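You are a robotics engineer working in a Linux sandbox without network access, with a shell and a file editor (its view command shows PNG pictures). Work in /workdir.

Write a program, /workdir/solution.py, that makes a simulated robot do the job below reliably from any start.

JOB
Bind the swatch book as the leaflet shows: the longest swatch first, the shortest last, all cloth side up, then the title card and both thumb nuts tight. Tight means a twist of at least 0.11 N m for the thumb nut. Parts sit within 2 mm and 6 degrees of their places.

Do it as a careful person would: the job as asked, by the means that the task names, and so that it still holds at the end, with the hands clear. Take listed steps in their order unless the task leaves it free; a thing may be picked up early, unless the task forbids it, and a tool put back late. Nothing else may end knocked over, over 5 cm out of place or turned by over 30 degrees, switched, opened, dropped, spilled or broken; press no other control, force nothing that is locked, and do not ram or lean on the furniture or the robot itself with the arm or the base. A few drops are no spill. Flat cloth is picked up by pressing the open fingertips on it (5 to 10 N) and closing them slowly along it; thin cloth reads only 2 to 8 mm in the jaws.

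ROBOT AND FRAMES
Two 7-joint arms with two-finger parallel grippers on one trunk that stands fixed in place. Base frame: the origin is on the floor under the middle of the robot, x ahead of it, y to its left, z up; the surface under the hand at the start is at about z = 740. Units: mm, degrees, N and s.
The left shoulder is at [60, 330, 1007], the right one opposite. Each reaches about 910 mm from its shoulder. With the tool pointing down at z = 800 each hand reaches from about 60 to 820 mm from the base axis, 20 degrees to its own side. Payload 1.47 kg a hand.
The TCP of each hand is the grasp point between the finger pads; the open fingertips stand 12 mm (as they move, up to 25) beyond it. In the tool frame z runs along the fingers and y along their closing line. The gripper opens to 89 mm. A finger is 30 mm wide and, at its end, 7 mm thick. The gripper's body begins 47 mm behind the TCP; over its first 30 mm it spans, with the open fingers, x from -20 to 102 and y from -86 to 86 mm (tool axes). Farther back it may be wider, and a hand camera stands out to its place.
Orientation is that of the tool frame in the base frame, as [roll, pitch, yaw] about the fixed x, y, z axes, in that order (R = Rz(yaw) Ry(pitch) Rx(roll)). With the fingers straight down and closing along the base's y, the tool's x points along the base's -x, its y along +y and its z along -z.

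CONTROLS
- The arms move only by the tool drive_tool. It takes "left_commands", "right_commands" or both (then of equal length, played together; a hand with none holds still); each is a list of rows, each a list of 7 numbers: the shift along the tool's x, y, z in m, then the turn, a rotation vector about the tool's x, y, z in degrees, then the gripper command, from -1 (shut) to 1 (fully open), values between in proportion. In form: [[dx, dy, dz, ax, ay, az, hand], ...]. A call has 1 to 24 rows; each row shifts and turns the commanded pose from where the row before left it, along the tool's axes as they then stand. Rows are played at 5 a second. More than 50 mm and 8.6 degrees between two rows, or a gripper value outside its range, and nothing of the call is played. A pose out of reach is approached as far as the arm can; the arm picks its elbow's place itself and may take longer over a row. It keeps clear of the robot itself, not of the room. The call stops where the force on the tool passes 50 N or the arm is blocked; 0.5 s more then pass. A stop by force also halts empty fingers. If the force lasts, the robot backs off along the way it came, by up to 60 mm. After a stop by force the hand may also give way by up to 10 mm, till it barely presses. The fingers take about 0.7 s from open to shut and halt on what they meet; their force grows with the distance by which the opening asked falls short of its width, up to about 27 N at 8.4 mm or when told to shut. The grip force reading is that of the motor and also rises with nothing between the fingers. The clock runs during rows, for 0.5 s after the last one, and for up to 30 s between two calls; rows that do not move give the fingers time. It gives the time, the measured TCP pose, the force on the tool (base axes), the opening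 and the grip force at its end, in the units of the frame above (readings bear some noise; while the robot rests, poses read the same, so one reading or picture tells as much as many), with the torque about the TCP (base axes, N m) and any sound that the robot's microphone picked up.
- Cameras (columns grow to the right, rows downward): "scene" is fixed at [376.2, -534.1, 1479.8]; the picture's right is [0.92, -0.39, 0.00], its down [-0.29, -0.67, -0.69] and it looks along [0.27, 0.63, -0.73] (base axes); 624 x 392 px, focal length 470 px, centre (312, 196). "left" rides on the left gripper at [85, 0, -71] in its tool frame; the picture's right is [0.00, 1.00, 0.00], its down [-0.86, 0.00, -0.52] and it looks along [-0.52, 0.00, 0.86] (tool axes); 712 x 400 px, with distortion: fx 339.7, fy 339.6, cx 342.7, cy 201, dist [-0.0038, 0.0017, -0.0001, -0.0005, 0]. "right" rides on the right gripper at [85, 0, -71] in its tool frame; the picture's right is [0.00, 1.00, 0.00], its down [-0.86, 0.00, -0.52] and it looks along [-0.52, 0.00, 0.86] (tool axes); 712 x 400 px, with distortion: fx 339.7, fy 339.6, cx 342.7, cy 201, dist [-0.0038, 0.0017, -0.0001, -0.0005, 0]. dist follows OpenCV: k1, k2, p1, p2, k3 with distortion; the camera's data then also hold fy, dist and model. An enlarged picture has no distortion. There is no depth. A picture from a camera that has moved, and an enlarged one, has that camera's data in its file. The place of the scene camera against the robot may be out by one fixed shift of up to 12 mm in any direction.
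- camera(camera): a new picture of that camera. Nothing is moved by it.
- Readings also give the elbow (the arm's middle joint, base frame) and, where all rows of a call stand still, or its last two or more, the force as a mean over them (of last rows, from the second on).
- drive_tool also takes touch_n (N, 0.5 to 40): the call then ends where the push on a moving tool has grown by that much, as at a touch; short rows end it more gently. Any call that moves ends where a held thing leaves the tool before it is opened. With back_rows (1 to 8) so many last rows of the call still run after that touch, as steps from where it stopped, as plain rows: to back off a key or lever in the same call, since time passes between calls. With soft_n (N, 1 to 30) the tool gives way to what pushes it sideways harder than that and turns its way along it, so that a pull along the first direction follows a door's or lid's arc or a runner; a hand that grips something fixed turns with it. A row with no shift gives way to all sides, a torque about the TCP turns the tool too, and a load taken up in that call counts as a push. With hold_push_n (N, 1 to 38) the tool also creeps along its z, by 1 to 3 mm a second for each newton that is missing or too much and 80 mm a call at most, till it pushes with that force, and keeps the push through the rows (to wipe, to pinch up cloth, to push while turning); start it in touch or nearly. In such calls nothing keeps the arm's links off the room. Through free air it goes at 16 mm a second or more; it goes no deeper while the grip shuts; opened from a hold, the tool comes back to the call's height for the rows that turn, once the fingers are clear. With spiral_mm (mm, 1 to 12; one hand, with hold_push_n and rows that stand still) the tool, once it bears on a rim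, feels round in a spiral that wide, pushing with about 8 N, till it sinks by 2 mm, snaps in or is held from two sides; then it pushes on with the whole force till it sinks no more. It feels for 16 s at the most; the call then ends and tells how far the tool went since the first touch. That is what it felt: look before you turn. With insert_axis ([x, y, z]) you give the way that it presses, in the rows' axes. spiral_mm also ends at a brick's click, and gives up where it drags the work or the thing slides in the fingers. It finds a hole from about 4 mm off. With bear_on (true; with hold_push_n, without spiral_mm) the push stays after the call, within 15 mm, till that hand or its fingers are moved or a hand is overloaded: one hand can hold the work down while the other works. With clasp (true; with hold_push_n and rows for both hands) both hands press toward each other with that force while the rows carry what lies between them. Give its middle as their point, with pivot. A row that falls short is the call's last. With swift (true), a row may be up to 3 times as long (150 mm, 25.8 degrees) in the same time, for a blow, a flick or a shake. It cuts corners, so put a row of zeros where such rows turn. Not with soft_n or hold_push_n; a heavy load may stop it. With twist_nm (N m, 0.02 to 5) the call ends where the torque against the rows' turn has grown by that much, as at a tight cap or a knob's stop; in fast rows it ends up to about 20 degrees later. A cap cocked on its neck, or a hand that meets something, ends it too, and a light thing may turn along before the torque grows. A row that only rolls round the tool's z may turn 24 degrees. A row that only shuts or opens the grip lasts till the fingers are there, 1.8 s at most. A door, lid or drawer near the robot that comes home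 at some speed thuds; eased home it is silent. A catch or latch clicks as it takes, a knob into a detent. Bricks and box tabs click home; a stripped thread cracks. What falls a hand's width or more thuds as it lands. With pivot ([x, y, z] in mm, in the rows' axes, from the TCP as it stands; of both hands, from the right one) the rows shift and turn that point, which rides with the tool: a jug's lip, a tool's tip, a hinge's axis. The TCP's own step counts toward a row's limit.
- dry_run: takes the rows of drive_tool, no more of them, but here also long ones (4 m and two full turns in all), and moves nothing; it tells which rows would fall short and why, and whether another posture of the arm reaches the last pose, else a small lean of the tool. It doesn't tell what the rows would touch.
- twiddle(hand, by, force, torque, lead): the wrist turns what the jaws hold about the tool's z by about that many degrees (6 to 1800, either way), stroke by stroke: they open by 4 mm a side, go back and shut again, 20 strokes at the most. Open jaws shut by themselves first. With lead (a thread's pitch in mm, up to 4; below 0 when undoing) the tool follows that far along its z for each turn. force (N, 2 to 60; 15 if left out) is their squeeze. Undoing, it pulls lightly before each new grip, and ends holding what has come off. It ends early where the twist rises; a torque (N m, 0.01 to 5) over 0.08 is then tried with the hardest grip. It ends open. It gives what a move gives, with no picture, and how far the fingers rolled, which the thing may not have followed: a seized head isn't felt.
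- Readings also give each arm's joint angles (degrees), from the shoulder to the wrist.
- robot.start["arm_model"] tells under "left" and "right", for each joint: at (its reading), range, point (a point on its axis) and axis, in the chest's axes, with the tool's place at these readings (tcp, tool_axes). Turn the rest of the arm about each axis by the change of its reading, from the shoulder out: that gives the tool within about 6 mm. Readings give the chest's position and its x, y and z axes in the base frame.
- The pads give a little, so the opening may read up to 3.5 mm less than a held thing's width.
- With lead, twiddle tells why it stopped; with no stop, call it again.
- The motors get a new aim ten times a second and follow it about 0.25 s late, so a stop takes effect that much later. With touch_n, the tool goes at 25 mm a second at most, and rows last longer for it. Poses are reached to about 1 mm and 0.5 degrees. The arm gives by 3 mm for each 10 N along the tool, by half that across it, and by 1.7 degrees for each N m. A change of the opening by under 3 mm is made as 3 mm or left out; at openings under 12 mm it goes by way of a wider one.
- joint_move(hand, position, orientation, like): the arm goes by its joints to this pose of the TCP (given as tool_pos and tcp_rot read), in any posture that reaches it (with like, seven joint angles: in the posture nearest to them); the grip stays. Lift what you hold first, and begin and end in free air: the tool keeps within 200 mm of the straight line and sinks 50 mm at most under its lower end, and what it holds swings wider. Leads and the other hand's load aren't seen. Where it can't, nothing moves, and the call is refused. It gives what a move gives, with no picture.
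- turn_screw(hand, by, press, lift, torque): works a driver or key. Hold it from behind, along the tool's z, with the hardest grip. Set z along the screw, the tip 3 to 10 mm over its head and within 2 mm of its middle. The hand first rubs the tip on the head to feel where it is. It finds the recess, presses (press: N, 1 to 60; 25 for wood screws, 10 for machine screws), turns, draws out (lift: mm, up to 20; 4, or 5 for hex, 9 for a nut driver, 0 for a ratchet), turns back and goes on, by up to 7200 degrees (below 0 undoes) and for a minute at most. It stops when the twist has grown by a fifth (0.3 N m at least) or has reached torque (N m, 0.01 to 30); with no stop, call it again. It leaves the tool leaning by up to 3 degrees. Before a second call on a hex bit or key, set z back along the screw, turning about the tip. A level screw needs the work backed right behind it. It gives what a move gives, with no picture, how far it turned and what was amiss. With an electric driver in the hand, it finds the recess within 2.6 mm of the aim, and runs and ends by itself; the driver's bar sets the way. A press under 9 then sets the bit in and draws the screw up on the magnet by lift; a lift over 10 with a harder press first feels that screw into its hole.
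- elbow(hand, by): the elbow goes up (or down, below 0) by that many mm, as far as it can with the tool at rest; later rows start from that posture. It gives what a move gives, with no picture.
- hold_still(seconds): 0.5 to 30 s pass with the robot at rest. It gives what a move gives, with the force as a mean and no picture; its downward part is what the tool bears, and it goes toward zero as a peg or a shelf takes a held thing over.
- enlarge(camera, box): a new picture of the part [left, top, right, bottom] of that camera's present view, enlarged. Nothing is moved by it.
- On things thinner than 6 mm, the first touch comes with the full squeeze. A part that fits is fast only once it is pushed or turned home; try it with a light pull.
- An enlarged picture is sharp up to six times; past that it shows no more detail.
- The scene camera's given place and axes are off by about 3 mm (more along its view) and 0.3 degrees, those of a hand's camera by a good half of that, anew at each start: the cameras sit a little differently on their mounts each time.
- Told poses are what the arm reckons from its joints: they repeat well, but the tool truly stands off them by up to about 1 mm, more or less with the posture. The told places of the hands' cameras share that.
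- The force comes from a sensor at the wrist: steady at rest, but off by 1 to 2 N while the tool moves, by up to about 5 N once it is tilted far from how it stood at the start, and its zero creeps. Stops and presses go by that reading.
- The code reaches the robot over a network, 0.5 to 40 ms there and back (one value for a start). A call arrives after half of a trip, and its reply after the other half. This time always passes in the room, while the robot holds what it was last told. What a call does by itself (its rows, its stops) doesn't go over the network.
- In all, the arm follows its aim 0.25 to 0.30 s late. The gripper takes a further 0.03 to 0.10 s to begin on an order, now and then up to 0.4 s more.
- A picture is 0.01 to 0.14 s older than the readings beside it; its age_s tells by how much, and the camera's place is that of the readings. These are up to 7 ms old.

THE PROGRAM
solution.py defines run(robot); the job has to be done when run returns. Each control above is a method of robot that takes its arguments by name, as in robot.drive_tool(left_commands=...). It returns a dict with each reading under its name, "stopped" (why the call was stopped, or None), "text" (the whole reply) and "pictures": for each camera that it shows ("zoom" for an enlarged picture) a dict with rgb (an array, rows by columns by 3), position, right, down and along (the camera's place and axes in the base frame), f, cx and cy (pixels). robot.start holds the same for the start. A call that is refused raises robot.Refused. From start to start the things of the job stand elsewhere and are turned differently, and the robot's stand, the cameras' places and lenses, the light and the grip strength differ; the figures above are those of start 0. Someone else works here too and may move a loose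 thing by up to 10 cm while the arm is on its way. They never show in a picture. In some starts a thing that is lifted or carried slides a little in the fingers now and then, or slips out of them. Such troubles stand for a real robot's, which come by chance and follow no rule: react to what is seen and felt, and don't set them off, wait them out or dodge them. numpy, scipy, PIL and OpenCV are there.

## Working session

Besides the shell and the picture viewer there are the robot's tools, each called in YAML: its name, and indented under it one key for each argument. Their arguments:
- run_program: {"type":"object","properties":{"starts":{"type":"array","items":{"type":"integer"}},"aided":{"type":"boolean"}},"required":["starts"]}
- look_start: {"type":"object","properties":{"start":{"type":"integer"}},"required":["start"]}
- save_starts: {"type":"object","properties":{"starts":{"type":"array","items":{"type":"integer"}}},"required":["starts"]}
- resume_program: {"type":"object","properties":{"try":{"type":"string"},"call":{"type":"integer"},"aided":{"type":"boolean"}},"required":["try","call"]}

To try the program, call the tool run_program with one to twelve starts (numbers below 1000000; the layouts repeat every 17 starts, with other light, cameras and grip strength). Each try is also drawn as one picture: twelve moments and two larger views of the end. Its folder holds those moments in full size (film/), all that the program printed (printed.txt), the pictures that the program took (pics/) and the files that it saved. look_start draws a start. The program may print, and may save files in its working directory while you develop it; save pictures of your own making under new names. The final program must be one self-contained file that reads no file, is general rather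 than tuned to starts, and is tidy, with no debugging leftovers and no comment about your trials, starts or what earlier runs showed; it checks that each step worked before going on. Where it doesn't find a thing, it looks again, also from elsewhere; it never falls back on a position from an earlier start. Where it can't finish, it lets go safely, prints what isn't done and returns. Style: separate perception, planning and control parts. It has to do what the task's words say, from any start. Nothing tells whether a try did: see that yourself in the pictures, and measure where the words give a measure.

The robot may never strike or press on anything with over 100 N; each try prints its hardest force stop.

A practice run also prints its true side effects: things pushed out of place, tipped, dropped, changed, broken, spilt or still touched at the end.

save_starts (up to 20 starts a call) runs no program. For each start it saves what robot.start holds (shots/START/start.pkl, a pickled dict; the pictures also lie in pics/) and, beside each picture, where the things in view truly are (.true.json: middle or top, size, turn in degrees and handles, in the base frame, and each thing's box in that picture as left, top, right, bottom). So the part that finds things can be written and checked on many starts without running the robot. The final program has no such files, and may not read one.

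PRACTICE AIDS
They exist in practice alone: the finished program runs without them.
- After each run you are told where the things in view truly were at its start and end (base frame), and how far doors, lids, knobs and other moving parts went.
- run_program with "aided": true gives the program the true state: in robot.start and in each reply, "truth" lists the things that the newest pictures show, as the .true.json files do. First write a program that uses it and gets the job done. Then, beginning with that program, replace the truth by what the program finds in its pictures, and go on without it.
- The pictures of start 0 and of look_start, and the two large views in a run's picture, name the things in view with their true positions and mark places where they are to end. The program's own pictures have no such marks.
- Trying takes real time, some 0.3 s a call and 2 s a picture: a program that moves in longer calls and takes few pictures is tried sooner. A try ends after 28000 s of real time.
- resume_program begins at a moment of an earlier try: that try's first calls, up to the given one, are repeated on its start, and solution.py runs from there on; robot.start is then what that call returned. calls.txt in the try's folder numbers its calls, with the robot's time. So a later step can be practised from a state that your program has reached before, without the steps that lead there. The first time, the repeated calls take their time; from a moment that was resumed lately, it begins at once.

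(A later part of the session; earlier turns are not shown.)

```bash
cd /workdir; ls; ls src dev; wc -l src/*.py; cat src/a_head.py src/b_fit.py
```

```text
dev
pics
runs
shots
solution.py
src
start0
dev:
base.py
e1.py
e2.py
e3.py
e4.py
kin.py
lib.py
mount_world.pkl
sheet.py
t_bundle.py
t_cal.py
t_close.py
t_find.py
t_fing2.py
t_fing3.py
t_finger.py
t_len.py

src:
a_head.py
b_fit.py
c_models.py
d_find.py
e_scene.py
f_plan.py
g_control.py
  143 src/a_head.py
  193 src/b_fit.py
  130 src/c_models.py
  118 src/d_find.py
  102 src/e_scene.py
  237 src/f_plan.py
  106 src/g_control.py
 1029 total
"""Binds the swatch book: swatches from the longest to the shortest, the title card, two thumb nuts.

Parts of this file:
  dimensions   of the parts and of the gripper
  perception   finds cards, posts, nuts and the leaflet in the hand cameras' pictures
  planning     chooses the hand, the grip and the places to look from and to put things down
  control      moves the arms
  the job      the steps, each with its check and its remedy

Lengths are in mm and angles in degrees. A pose is a 4 x 4 matrix in the base frame.
"""
from dataclasses import dataclass, replace
from functools import lru_cache
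from itertools import combinations, product

import cv2
import numpy as np
from scipy import ndimage
from scipy.spatial.transform import Rotation

# ======================================================================================
# Dimensions
# ======================================================================================

# A card's frame lies on its top face midway between the holes: x to the header's end, z up.
SWATCHES, LENGTH_STEP = 9, 16.0
CARD_WIDTH, CARD_THICKNESS = 58.0, 3.0
HEADER_END, CLOTH_START, CLOTH_THICKNESS = 14.0, -8.3, 0.4
HOLE_PLACES, HOLE_RADIUS = (-18.0, 18.0), 3.1
TITLE_LENGTH, TITLE_LINES = 52.0, ((-21.3, -15.0), (-33.0, -26.7))
BLOCK_SIZE = (8.0, 22.0, 8.0)                  # a card waits on two blocks, HEADER_END from its ends

# The book's frame lies midway between the tips of the posts, turned like the cards on them.
# Rectangles are (lowest x, lowest y, highest x, highest y); profiles are (radius, height).
POST_HEIGHT, POST_PROFILE = 38.0, ((1.5, 0.0), (2.55, -1.2), (2.55, -9.0))
BACK, BACK_THICKNESS = (-191.0, -34.0, 17.0, 34.0), 3.5
RAILS = ((-181, 34.5, 7, 44.5), (-181, -44.5, 7, -34.5), (17.5, -30, 27.5, 30), (-201.5, -30, -191.5, 30))
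RAIL_HEIGHT = 5.0
BOARD, BOARD_THICKNESS = (-216.0, -430.0, 104.0, 430.0), 9.0

# The leaflet's frame lies at the middle of its foot: x up its face, z out of it.
LEAFLET_WIDTH, LEAFLET_LENGTH, LEAFLET_SLOPE = 420.0, 297.0, 63.0

# A nut's frame lies in its middle, z along its bore.
NUT_RADIUS, NUT_HEIGHT, NUT_FACE, NUT_MOUTH = 8.5, 14.0, 7.4, 3.5
NUT_PROFILE = ((NUT_FACE, 7.0), (8.35, 6.0), (8.35, -6.0), (NUT_FACE, -7.0))

TABLE_ABOUT = 740.0
HANDS = ("left", "right")
OPEN = 88.9
FINGER_HALF_WIDTH = 15.0
CAMERA_PLACE = np.array([85.0, 0.0, -70.5])
UP = np.array([0.0, 0.0, 1.0])


def tip_reach(opening):
    """How far the fingertips stand beyond the TCP; the fingers swing on 55 mm links."""
    return np.sqrt(55.0 ** 2 - (opening / 2 - 9.0) ** 2) - 29.85


def finger_boxes(opening):
    """The fingers as boxes (low corner, high corner) in the tool frame."""
    inner, tip, half = opening / 2, tip_reach(opening), FINGER_HALF_WIDTH
    one = [((-half, inner, tip - 15), (half, inner + 7.7, tip)),
           ((-half, inner, tip - 36), (half, inner + 10, tip - 15)),
           ((-half, inner, tip - 62), (half, inner + 24, tip - 36)),
           ((-20, 0, -77), (20, inner + 42, -47))]
    return np.array(one + [((lo[0], -hi[1], lo[2]), (hi[0], -lo[1], hi[2])) for lo, hi in one], float)


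BODY_BOXES = np.array([((-38, -52, -160), (38, 52, -77)), ((60, -20, -110), (108, 20, -47))], float)


# ======================================================================================
# Poses
# ======================================================================================

def unit(v):
    return v / (np.linalg.norm(v, axis=-1, keepdims=True) + 1e-12)


def shift(x=0.0, y=0.0, z=0.0):
    pose = np.eye(4)
    pose[:3, 3] = x, y, z
    return pose


def turn(x=0.0, y=0.0, z=0.0):
    """A turn given as a rotation vector."""
    pose = np.eye(4)
    pose[:3, :3] = Rotation.from_rotvec([x, y, z], degrees=True).as_matrix()
    return pose


def level_pose(point, heading=0.0):
    return shift(*point) @ turn(z=heading)


def inverse(pose):
    return np.linalg.inv(pose)


def carry(pose, points):
    """Points given in the pose's own axes, in the axes that the pose is given in."""
    return np.asarray(points, float) @ pose[:3, :3].T + pose[:3, 3]


def raised(pose, height):
    return shift(z=height) @ pose


def heading_of(direction):
    return np.degrees(np.arctan2(direction[1], direction[0]))


def angle_between(a, b):
    return np.degrees(np.arccos(np.clip(unit(a) @ unit(b), -1, 1)))


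def rotation_vector(pose):
    return Rotation.from_matrix(pose[:3, :3]).as_rotvec(degrees=True)


def swing(a, b):
    """The shortest turn that takes direction a to direction b."""
    return turn(*unit(np.cross(a, b)) * angle_between(a, b))


def distance(a, b):
    return np.linalg.norm(a[:3, 3] - b[:3, 3])


def corners(low, high):
    return np.array(list(product(*zip(low, high))), float)


def box_of(rectangle, bottom, top):
    return corners((*rectangle[:2], bottom), (*rectangle[2:], top))


def within(points, rectangle, margin=0.0):
    low, high = np.array(rectangle[:2]) - margin, np.array(rectangle[2:]) + margin
    return ((points[..., :2] >= low) & (points[..., :2] <= high)).all(-1)
# ======================================================================================
# Perception: pictures and the fitting of edges
# ======================================================================================

class View:
    """A hand camera's picture with its geometry. Channels: red, green, blue, brassiness."""

    def __init__(self, picture, tool, camera_place, opening=None):
        self.tool = tool
        self.eye = carry(tool, camera_place)
        self.axes = np.array([picture["right"], picture["down"], picture["along"]], float)
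        self.focal = np.array([picture["f"], picture.get("fy", picture["f"])], float)
        self.centre = np.array([picture["cx"], picture["cy"]], float)
        self.distortion = np.array(picture.get("dist", np.zeros(5)), float)
        rgb = cv2.GaussianBlur(np.asarray(picture["rgb"], np.float32), (0, 0), 0.6)
        red, green, blue = np.moveaxis(rgb, -1, 0)
        self.image = np.dstack([rgb, (np.minimum(red, 1.3 * green) - blue) / (red + blue + 12)])
        self.free = np.zeros(red.shape, np.uint8)
        self.free[2:-2, 2:-2] = 1
        if opening is not None:
            for low, high in finger_boxes(opening):
                self.paint(self.free, carry(tool, corners(low - 0.5, high + 0.5)), 0)

    def scale(self, point):
        """Pixels per mm at a point."""
        return self.focal[0] / max((point - self.eye) @ self.axes[2], 1.0)

    def project(self, points):
        local = (points - self.eye) @ self.axes.T
        flat = np.clip(local[..., :2] / np.maximum(local[..., 2:], 1.0), -3, 3)
        x, y = flat[..., 0], flat[..., 1]
        k1, k2, p1, p2, k3 = self.distortion
        r2 = x * x + y * y
        radial = 1 + r2 * (k1 + r2 * (k2 + r2 * k3))
        bent = np.stack([x * radial + 2 * p1 * x * y + p2 * (r2 + 2 * x * x),
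                         y * radial + p1 * (r2 + 2 * y * y) + 2 * p2 * x * y], -1)
        return bent * self.focal + self.centre

    def at_height(self, point, z):
        """Where the line of sight through a point passes the height z."""
        return self.eye + (point - self.eye) * (z - self.eye[2]) / (point[2] - self.eye[2])

    def paint(self, mask, points, value):
        outline = cv2.convexHull(np.round(self.project(points)).astype(np.int32))
        cv2.fillConvexPoly(mask, outline, value)

    def sample(self, pixels):
        """The channels at a table of pixels, and which of them the gripper leaves in sight."""
        pixels = np.ascontiguousarray(pixels, np.float32)
        values = cv2.remap(self.image, pixels, None, cv2.INTER_LINEAR, borderMode=cv2.BORDER_REPLICATE)
        return values, cv2.remap(self.free, pixels, None, cv2.INTER_NEAREST) > 0

    def shows(self, points):
        return self.sample(self.project(np.reshape(points, (1, -1, 3))))[1].all()

    def flatten(self, plane, xs, ys):
        """The picture as it lies in a pose's xy plane: rows along xs, columns along ys."""
        grid = np.stack(np.broadcast_arrays(xs[:, None], ys[None, :], 0.0), -1)
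        return self.sample(self.project(carry(plane, grid)))


@dataclass
class Edge:
    """A run of points on a thing's edge, with the thing on its left as the camera sees it."""
    points: np.ndarray
    cue: str               # the thing is "lighter", "darker" or more "brass", or just another "colour"
    wall: float = 0.0      # the depth of the side face under the edge, which blurs it where it shows
    weight: float = 1.0


@dataclass
class Fit:
    pose: np.ndarray
    support: float         # the share of the model's edges that the picture bears out


def straight(a, b, z=0.0, step=1.5):
    count = max(4, int(np.hypot(b[0] - a[0], b[1] - a[1]) / step))
    return np.linspace((*a, z), (*b, z), count)


def sides(rectangle, z=0.0, step=1.5, corner=2.0):
    """A rectangle's sides without its corners: at the highest x, the highest y, the lowest x, the lowest y."""
    x0, y0, x1, y1 = rectangle
    return [straight((x1, y0 + corner), (x1, y1 - corner), z, step),
            straight((x1 - corner, y1), (x0 + corner, y1), z, step),
            straight((x0, y1 - corner), (x0, y0 + corner), z, step),
            straight((x0 + corner, y0), (x1 - corner, y0), z, step)]


def ring(radius, z=0.0, y=0.0, count=24):
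    angles = np.arange(count) * 2 * np.pi / count
    return np.stack([radius * np.cos(angles), y + radius * np.sin(angles), np.full(count, z)], -1)


def silhouette(view, pose, profile, y=0.0, count=48):
    """The outline of a convex turned part, as points on it, from its lowest point on."""
    points = np.vstack([ring(radius, z, y, 48) for radius, z in profile])
    pixels = view.project(carry(pose, points))
    order = cv2.convexHull(pixels.astype(np.float32), clockwise=True, returnPoints=False)[:, 0]
    order = np.roll(order, -np.argmin(points[order, 2]))
    order = np.append(order, order[0])
    length = np.append(0, np.cumsum(np.linalg.norm(np.diff(pixels[order], axis=0), axis=1)))
    stations = np.linspace(0, length[-1], count, endpoint=False)
    return np.stack([np.interp(stations, length, points[order, axis]) for axis in range(3)], -1)


def contrast(inside, outside, level, cue):
    """How strongly the channels change from inside to outside in the way that the cue says."""
    change = inside - outside
    if cue == "brass":
        return change[..., 3]
    if cue == "colour":
        return np.linalg.norm(change[..., :3], axis=-1) / np.sqrt(3) / (level + 12)
    return change[..., :3].mean(-1) / (level + 12) * (1 if cue == "lighter" else -1)


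def outward(pixels):
    along = unit(np.gradient(pixels, axis=-2))
    return np.stack([-along[..., 1], along[..., 0]], -1)


def edge_scores(view, edges, poses, gap=1.5):
    """For each of many poses, how well the picture changes across the edges, gap pixels to either side."""
    poses = np.asarray(poses)
    scores = np.zeros(len(poses))
    for edge in edges:
        pixels = view.project(edge.points @ poses[:, :3, :3].transpose(0, 2, 1) + poses[:, None, :3, 3])
        across = gap * outward(pixels)
        (inside, seen_in), (outside, seen_out) = view.sample(pixels - across), view.sample(pixels + across)
        strength = contrast(inside, outside, (inside + outside)[..., :3].mean(-1) / 2, edge.cue)
        scores += edge.weight * (np.tanh(3 * strength) * (seen_in & seen_out)).sum(1)
    return scores


def slide_to_edges(view, edges, pose, span, depths=(0.0,)):
    """Shifts the pose by up to span across the line of sight, to where its edges show best."""
    scale = view.scale(pose[:3, 3])
    steps = np.linspace(-span, span, 2 * int(np.clip(span * scale / 1.5, 2, 14)) + 1)
    axes = np.vstack([view.axes[:2], unit(pose[:3, 3] - view.eye)])
    poses = np.tile(pose, (len(steps) ** 2 * len(depths), 1, 1))
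    poses[:, :3, 3] += np.array(list(product(steps, steps, depths))) @ axes
    return poses[np.argmax(edge_scores(view, edges, poses, max(1.5, (steps[1] - steps[0]) * scale)))]


def trace_edge(view, pose, edge, reach):
    """Seeks the edge across its expected line. For each point: the point, its normal, the pixel found,
    the edge's strength there, the width in which the side face shows, and the edge's weight."""
    pixels = view.project(carry(pose, edge.points))
    normals = outward(pixels)
    steps = np.arange(-reach - 2, reach + 3)
    profiles, seen = view.sample(pixels[:, None] + steps[None, :, None] * normals[:, None])
    profiles = ndimage.uniform_filter1d(profiles, 3, axis=0, mode="nearest")
    level = profiles[..., :3].mean(axis=(1, 2))[:, None]
    strength = contrast(profiles[:, :-2], profiles[:, 2:], level, edge.cue)
    nearness = np.exp(-0.5 * (steps[2:-2] / reach) ** 2)
    peak = np.argmax(strength[:, 1:-1] * nearness, axis=1) + 1
    before, best, after = (strength[np.arange(len(peak)), peak + i] for i in (-1, 0, 1))
    between = 0.5 * (after - before) / np.maximum(2 * best - before - after, 1e-6)
    found = pixels + (steps[peak + 1] + np.clip(between, -1, 1))[:, None] * normals
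    foot = view.project(carry(pose, edge.points - edge.wall * UP))
    face = np.maximum(((foot - pixels) * normals).sum(1), 0)
    return edge.points, normals, found, np.where(seen.all(1), best, np.nan), face, np.full(len(peak), edge.weight)


def fit_edges(view, model, start, loose, reach=2.0):
    """Moves a model from its start pose onto the picture's edges, which are at most reach away.
    loose tells how uncertain the start is, along and about its own axes."""
    pose, loose, scale = start, np.array(loose, float), view.scale(start[:3, 3])
    noise = max(0.35, 0.06 * scale)
    nudges = [shift(*0.1 * axis) for axis in np.eye(3)] + [turn(*0.1 * axis) for axis in np.eye(3)]

    def misses(trial):
        return ((found - view.project(carry(trial, points))) * normals).sum(1)

    for share in (1.0, 0.6, 0.35, 0.2):
        band = int(np.clip(share * reach * scale, 2, 40))
        traces = [trace_edge(view, pose, edge, band) for edge in model(view, pose)]
        points, normals, found, strength, face, weight = (np.concatenate(part) for part in zip(*traces))
        seen, strength = np.isfinite(strength), np.nan_to_num(strength)
        trust = weight * np.clip(strength / 0.08, 0, 1) ** 2 / (1 + (face / (2 * noise)) ** 2)
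        for spread in (0.5 * band, 0.25 * band, 0.1 * band):
            miss = misses(pose)
            slopes = np.stack([(miss - misses(pose @ nudge)) / 0.1 for nudge in nudges], -1)
            weights = trust / (1 + (miss / max(spread, noise)) ** 2) / (3 * noise) ** 2
            drift = inverse(start) @ pose
            drift = np.append(drift[:3, 3], rotation_vector(drift))
            step = np.linalg.solve(slopes.T @ (slopes * weights[:, None]) + np.diag(loose ** -2),
                                   slopes.T @ (miss * weights) - drift / loose ** 2)
            pose = pose @ shift(*step[:3]) @ turn(*step[3:])
    miss = misses(pose)
    borne_out = (strength > 0.03) & (miss > -3 * noise) & (miss < 3 * noise + face)
    return Fit(pose, weight[borne_out].sum() / max(weight[seen].sum(), 0.7 * weight.sum()))
```

```bash
cd /workdir; cat src/c_models.py src/d_find.py
```

```text
# ======================================================================================
# Perception: the things' edges, and their poses from a guess
# ======================================================================================

@dataclass(eq=False)
class Card:
    pose: np.ndarray
    length: float = None           # unknown until its tail has been seen
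    is_title: bool = False
    sharpness: float = 0.0         # how well it showed where its pose was taken

    @property
    def name(self):
        return "the title card" if self.is_title else f"the {self.length:.0f} mm swatch"

    @property
    def rectangle(self):
        return HEADER_END - (self.length or TITLE_LENGTH), -CARD_WIDTH / 2, HEADER_END, CARD_WIDTH / 2

    @property
    def box(self):
        return box_of(self.rectangle, -CARD_THICKNESS, 0)

    def edges(self, view=None, pose=None):
        cue = "colour" if self.is_title else "lighter"
        tail, right, head, left = self.rectangle
        edges = [Edge(ring(HOLE_RADIUS, -CLOTH_THICKNESS, y)[::-1], cue, CARD_THICKNESS, 0.6) for y in HOLE_PLACES]
        if self.is_title:
            return edges + [Edge(side, cue, CARD_THICKNESS) for side in sides(self.rectangle, -CLOTH_THICKNESS)]
        header = sides((CLOTH_START, right, head, left), -CLOTH_THICKNESS)
        cloth = sides((max(tail, -70), right, CLOTH_START, left), step=3)
        return (edges + [Edge(header[i], cue, CARD_THICKNESS) for i in (0, 1, 3)] + [Edge(cloth[0], "darker", 0, 2)]
                + [Edge(side, "colour", CARD_THICKNESS, 0.5) for side in cloth[1::2]])


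@dataclass(eq=False)
class Nut:
    pose: np.ndarray
    sharpness: float = 0.0
    name = "a thumb nut"
    box = corners((-NUT_RADIUS, -NUT_RADIUS, -NUT_HEIGHT / 2), (NUT_RADIUS, NUT_RADIUS, NUT_HEIGHT / 2))

    @property
    def upright(self):
        return abs(self.pose[2, 2]) > 0.7

    @staticmethod
    def edges(view, pose):
        end = np.sign((view.eye - pose[:3, 3]) @ pose[:3, 2]) or 1.0
        edges = [Edge(silhouette(view, pose, NUT_PROFILE), "brass")]
        if abs(unit(view.eye - pose[:3, 3]) @ pose[:3, 2]) > 0.35:
            edges += [Edge(ring(radius, end * NUT_HEIGHT / 2), "colour", 0, 0.5) for radius in (NUT_FACE, NUT_MOUTH)]
        return edges


def post_edges(view, pose, places=HOLE_PLACES):
    edges = []
    for y in places:
        outline = silhouette(view, pose, POST_PROFILE, y)
        edges += [Edge(outline[outline[:, 2] > POST_PROFILE[-1][1] + 0.01], "brass"),
                  Edge(ring(POST_PROFILE[0][0], y=y, count=16), "colour", 0, 0.5)]
    return edges


def rail_edges(view=None, pose=None):
    """The long sides of the wooden rails around the book's back."""
    top = RAIL_HEIGHT - BACK_THICKNESS - POST_HEIGHT
    return [Edge(side, "brass") for rail in RAILS for side in sides(rail, top, step=4) if len(side) > 4]


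def finger_edges(opening):
    inner, tip = opening / 2, tip_reach(opening)
    lines = (((-14.3, inner, tip - 16), (-14.3, inner, tip - 4)),
             ((-12, inner, tip - 1.3), (11, inner, tip - 1.3)),
             ((15, inner + 3, tip - 1.3), (15, inner + 6, tip - 1.3)),
             ((15, inner + 7.8, tip - 3), (15, inner + 7.8, tip - 13)),
             ((15, inner + 8.7, tip - 19), (15, inner + 8.7, tip - 32)))
    runs = [np.linspace(*line, 8) for line in lines]
    return [Edge(run * (1, -1, 1), "darker") for run in runs] + [Edge(run[::-1], "darker") for run in runs]


def locate_camera(picture, tool, opening):
    """Where the camera truly sits on the gripper, from the fingers' outline; None if that doesn't show."""
    view, edges = View(picture, tool, CAMERA_PLACE), finger_edges(opening)
    start = slide_to_edges(view, edges, tool, 5.0, np.arange(-5.0, 5.5))
    fit = fit_edges(view, lambda *_: edges, start, (3, 3, 3, 0.1, 0.1, 0.1), 1.2)
    return CAMERA_PLACE - (inverse(tool) @ fit.pose)[:3, 3] if fit.support > 0.75 else None


def locate(view, model, guess, search, loose, least_support):
    """The pose of a thing that is at most search away from the guess; None if it isn't there."""
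    depths = np.linspace(-1, 1, 5) * loose[2]
    start = slide_to_edges(view, model(view, guess), guess, search, depths)
    fit = fit_edges(view, model, start, loose)
    return fit.pose if fit.support >= least_support else None


def locate_nut(view, spot, search):
    """The pose of a nut that stands or lies near a spot; None if there is none."""
    postures = [np.eye(4)] + [turn(z=heading) @ turn(y=90) for heading in range(0, 180, 20)]
    fits = []
    for posture in postures:
        guess = shift(*spot) @ posture
        start = slide_to_edges(view, Nut.edges(view, guess), guess, search)
        loose = (3, 3, 1, 1, 1, 1) if posture is postures[0] else (1, 3, 3, 12, 1, 1)
        fits.append(fit_edges(view, Nut.edges, start, loose))
        if fits[0].support > 0.85:
            break
    best = max(fits, key=lambda fit: fit.support)
    return best.pose if best.support > 0.5 else None


def measure_length(view, pose):
    """A swatch's length, or None if its tail is hidden. The cloth ends at the first sharp change across it;
    a faint change counts only where the white label lies just before it."""
    xs = np.arange(CLOTH_START - 4, -230, -1.0)
    strip, seen = view.flatten(pose, xs, np.arange(-24.0, 25.0))
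    label_side, plain_side = strip[:, :21, :3].mean(1), strip[:, -21:, :3].mean(1)
    level = plain_side.mean(1) + 12
    lighter = (label_side - plain_side).mean(1) / level
    places = np.arange(24, len(xs) - 4)
    change = np.array([np.abs(plain_side[i - 3:i].mean(0) - plain_side[i + 1:i + 4].mean(0)).max() / level[i - 2]
                       for i in places])
    label = np.array([lighter[i - 10:i - 4].mean() - max(lighter[i - 22:i - 14].mean(), lighter[i - 1:i + 2].mean())
                      for i in places])
    ends = np.flatnonzero((change > 0.25) | ((change > 0.04) & (label > 0.25)))
    if not len(ends):
        return None
    end = places[ends[0] + np.argmax(change[ends[0]:ends[0] + 6])]
    return HEADER_END - xs[end] if seen[:end + 4].mean(1).min() > 0.9 else None
# ======================================================================================
# Perception: finding things without a guess
# ======================================================================================

class TopView:
    """A view flattened onto a level plane, around the spot under the camera."""

    def __init__(self, view, z, cell):
        self.z, self.cell = z, cell
        span = min(1.3 * (view.eye[2] - z), 400)
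        xs, ys = (np.arange(middle - span, middle + span, 10.0) for middle in view.eye[:2])
        rows, columns = np.nonzero(view.flatten(shift(z=z), xs, ys)[1])
        self.xs, self.ys = (np.arange(part.min() - 10, part.max() + 10, cell) for part in (xs[rows], ys[columns]))
        self.image, self.seen = view.flatten(shift(z=z), self.xs, self.ys)

    def peaks(self, score, least, apart):
        """The points where the score is highest for some way around, the best first."""
        size = 2 * int(apart / self.cell) + 1
        rows, columns = np.nonzero((score >= least) & (score == ndimage.maximum_filter(score, size)) & self.seen)
        order = np.argsort(-score[rows, columns])
        return [(np.array([self.xs[rows[i]], self.ys[columns[i]], self.z]), (rows[i], columns[i])) for i in order]

    def around(self, channel, radius):
        """A channel's values in twelve directions around every cell."""
        return np.array([np.roll(channel, np.round(step[:2] / self.cell).astype(int), (0, 1))
                         for step in ring(radius, count=12)])

    def matches(self, ground, marks, headings, least):
        """The poses at which a pattern shows: brassy rectangles (marks) on a plain one (ground)."""
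        outline = np.vstack([box_of(rectangle, 0, 0) for rectangle in (ground, *marks)])
        brass = np.where(self.seen, self.image[..., 3], 0).astype(np.float32)
        scores = []
        for heading in headings:
            turned = carry(turn(z=heading), outline)[:, :2] / self.cell
            low, high = np.floor(turned.min(0)).astype(int), np.ceil(turned.max(0)).astype(int)
            grid = np.stack(np.broadcast_arrays(*np.ogrid[low[0]:high[0] + 1, low[1]:high[1] + 1], 0), -1)
            local = carry(turn(z=-heading), grid * self.cell)
            marked = np.any([within(local, mark) for mark in marks], axis=0)
            area = (marked | within(local, ground)).astype(np.float32)
            pattern = area * (marked - marked.sum() / area.sum())
            likeness, total, energy = (cv2.filter2D(image, -1, kernel.astype(np.float32), anchor=(-low[1], -low[0]))
                                       for image, kernel in ((brass, pattern), (brass, area), (brass ** 2, area)))
            spread = energy - total ** 2 / area.sum() + area.sum() * 0.02 ** 2
            scores.append(likeness / np.sqrt(spread * (pattern ** 2).sum()))
        best = np.argmax(scores, axis=0)
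        return [level_pose(point, headings[best[cell]]) for point, cell in self.peaks(np.max(scores, 0), least, 40)]


def find_swatches(view, z):
    """Swatches show as two dark holes in a white header."""
    top = TopView(view, z, 1.0)
    white = ndimage.gaussian_filter(top.image[..., :3].min(-1), 1.0)
    rim = top.around(white, 5.5).min(0)
    holes = [point for point, _ in top.peaks((rim - white) / (rim + 25), 0.12, 5)[:80]]
    cards = []
    for a, b in combinations(holes, 2):
        spacing = np.linalg.norm(a - b) / np.ptp(HOLE_PLACES)
        if 0.85 < spacing < 1.25:
            middle = view.eye + ((a + b) / 2 - view.eye) / (spacing if abs(spacing - 1) > 0.045 else 1)
            poses = [level_pose(middle, heading_of(a - b) + side) for side in (-90, 90)]
            card = Card(poses[np.argmax(edge_scores(view, Card(None).edges(), poses))])
            fit = fit_edges(view, card.edges, card.pose, (5, 5, 5, 3, 3, 5))
            if fit.support > 0.72:
                cards.append(Card(fit.pose, measure_length(view, fit.pose), False, sharpness(view, fit)))
    return cards


def find_title(view, z):
    """The title card shows as two lines of gold on black."""
    title = Card(None, TITLE_LENGTH, True)
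    lines = [(low, -21, high, 21) for low, high in TITLE_LINES]
    for guess in TopView(view, z, 2.0).matches(title.rectangle, lines, np.arange(0, 360, 10), 0.6)[:3]:
        blank = view.flatten(guess, np.arange(-11.0, 11.0), np.arange(-11.0, 11.0))[0][..., :3].mean((0, 1))
        text = view.flatten(guess, np.arange(*TITLE_LINES[0]), np.arange(-18.0, 18.0))[0][..., 0].mean()
        if text > 1.15 * blank.max() and blank.min() > 0.55 * blank.max():
            start = slide_to_edges(view, title.edges(), guess, 3)
            fit = fit_edges(view, title.edges, start, (4, 4, 3, 3, 3, 6))
            if fit.support > 0.6:
                return [Card(fit.pose, TITLE_LENGTH, True, sharpness(view, fit))]
    return []


def sharpness(view, fit):
    """Near things that are seen from straight above, and wholly, are placed best."""
    sight = view.eye - fit.pose[:3, 3]
    return fit.support ** 2 * sight[2] / (sight @ sight)


def find_nuts(view, z):
    """Nuts show as small spots of brass. Their poses are rough, and taken to be upright."""
    top = TopView(view, z, 1.5)
    brass = ndimage.gaussian_filter(top.image[..., 3], 2.0)
    surroundings = np.sort(top.around(brass, 17), axis=0)[8]
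    return [Nut(level_pose(point)) for point, _ in top.peaks(brass - np.maximum(surroundings, 0), 0.27, 12)]


def find_book(view, table):
    """The book shows as a dark blue back between wooden rails."""
    board = table + BOARD_THICKNESS
    for guess in TopView(view, board + RAIL_HEIGHT, 3.0).matches(BACK, RAILS, np.arange(-45, 46, 3), 0.45)[:3]:
        guess[2, 3] = board + BACK_THICKNESS + POST_HEIGHT
        pose = locate(view, rail_edges, guess, 5, (5, 5, 0.2, 0.1, 0.1, 3), 0.75)
        if pose is not None:
            return pose
    return None


def find_leaflet(views, book, table):
    """The leaflet leans back from just behind the board: first its foot is sought, then its sides."""
    def best(runs, poses):
        edges = [Edge(run, "lighter") for run in runs]
        return poses[np.argmax(sum(edge_scores(view, edges, poses, 2.5) for view in views))]

    _, left, foot, right = sides((0, -LEAFLET_WIDTH / 2, 130, LEAFLET_WIDTH / 2), step=6)
    behind = level_pose((*book[:2, 3], table), heading_of(book[:3, 0])) @ shift(x=BOARD[2])
    pose = best([foot[np.abs(foot[:, 1]) < 120]], [behind @ shift(x) @ turn(z=heading) @ turn(y=-LEAFLET_SLOPE)
                                                   for x in range(6, 40, 2) for heading in range(-6, 7)])
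    return best([left, right], [pose @ shift(y=y) for y in range(-200, 200, 2)])
```

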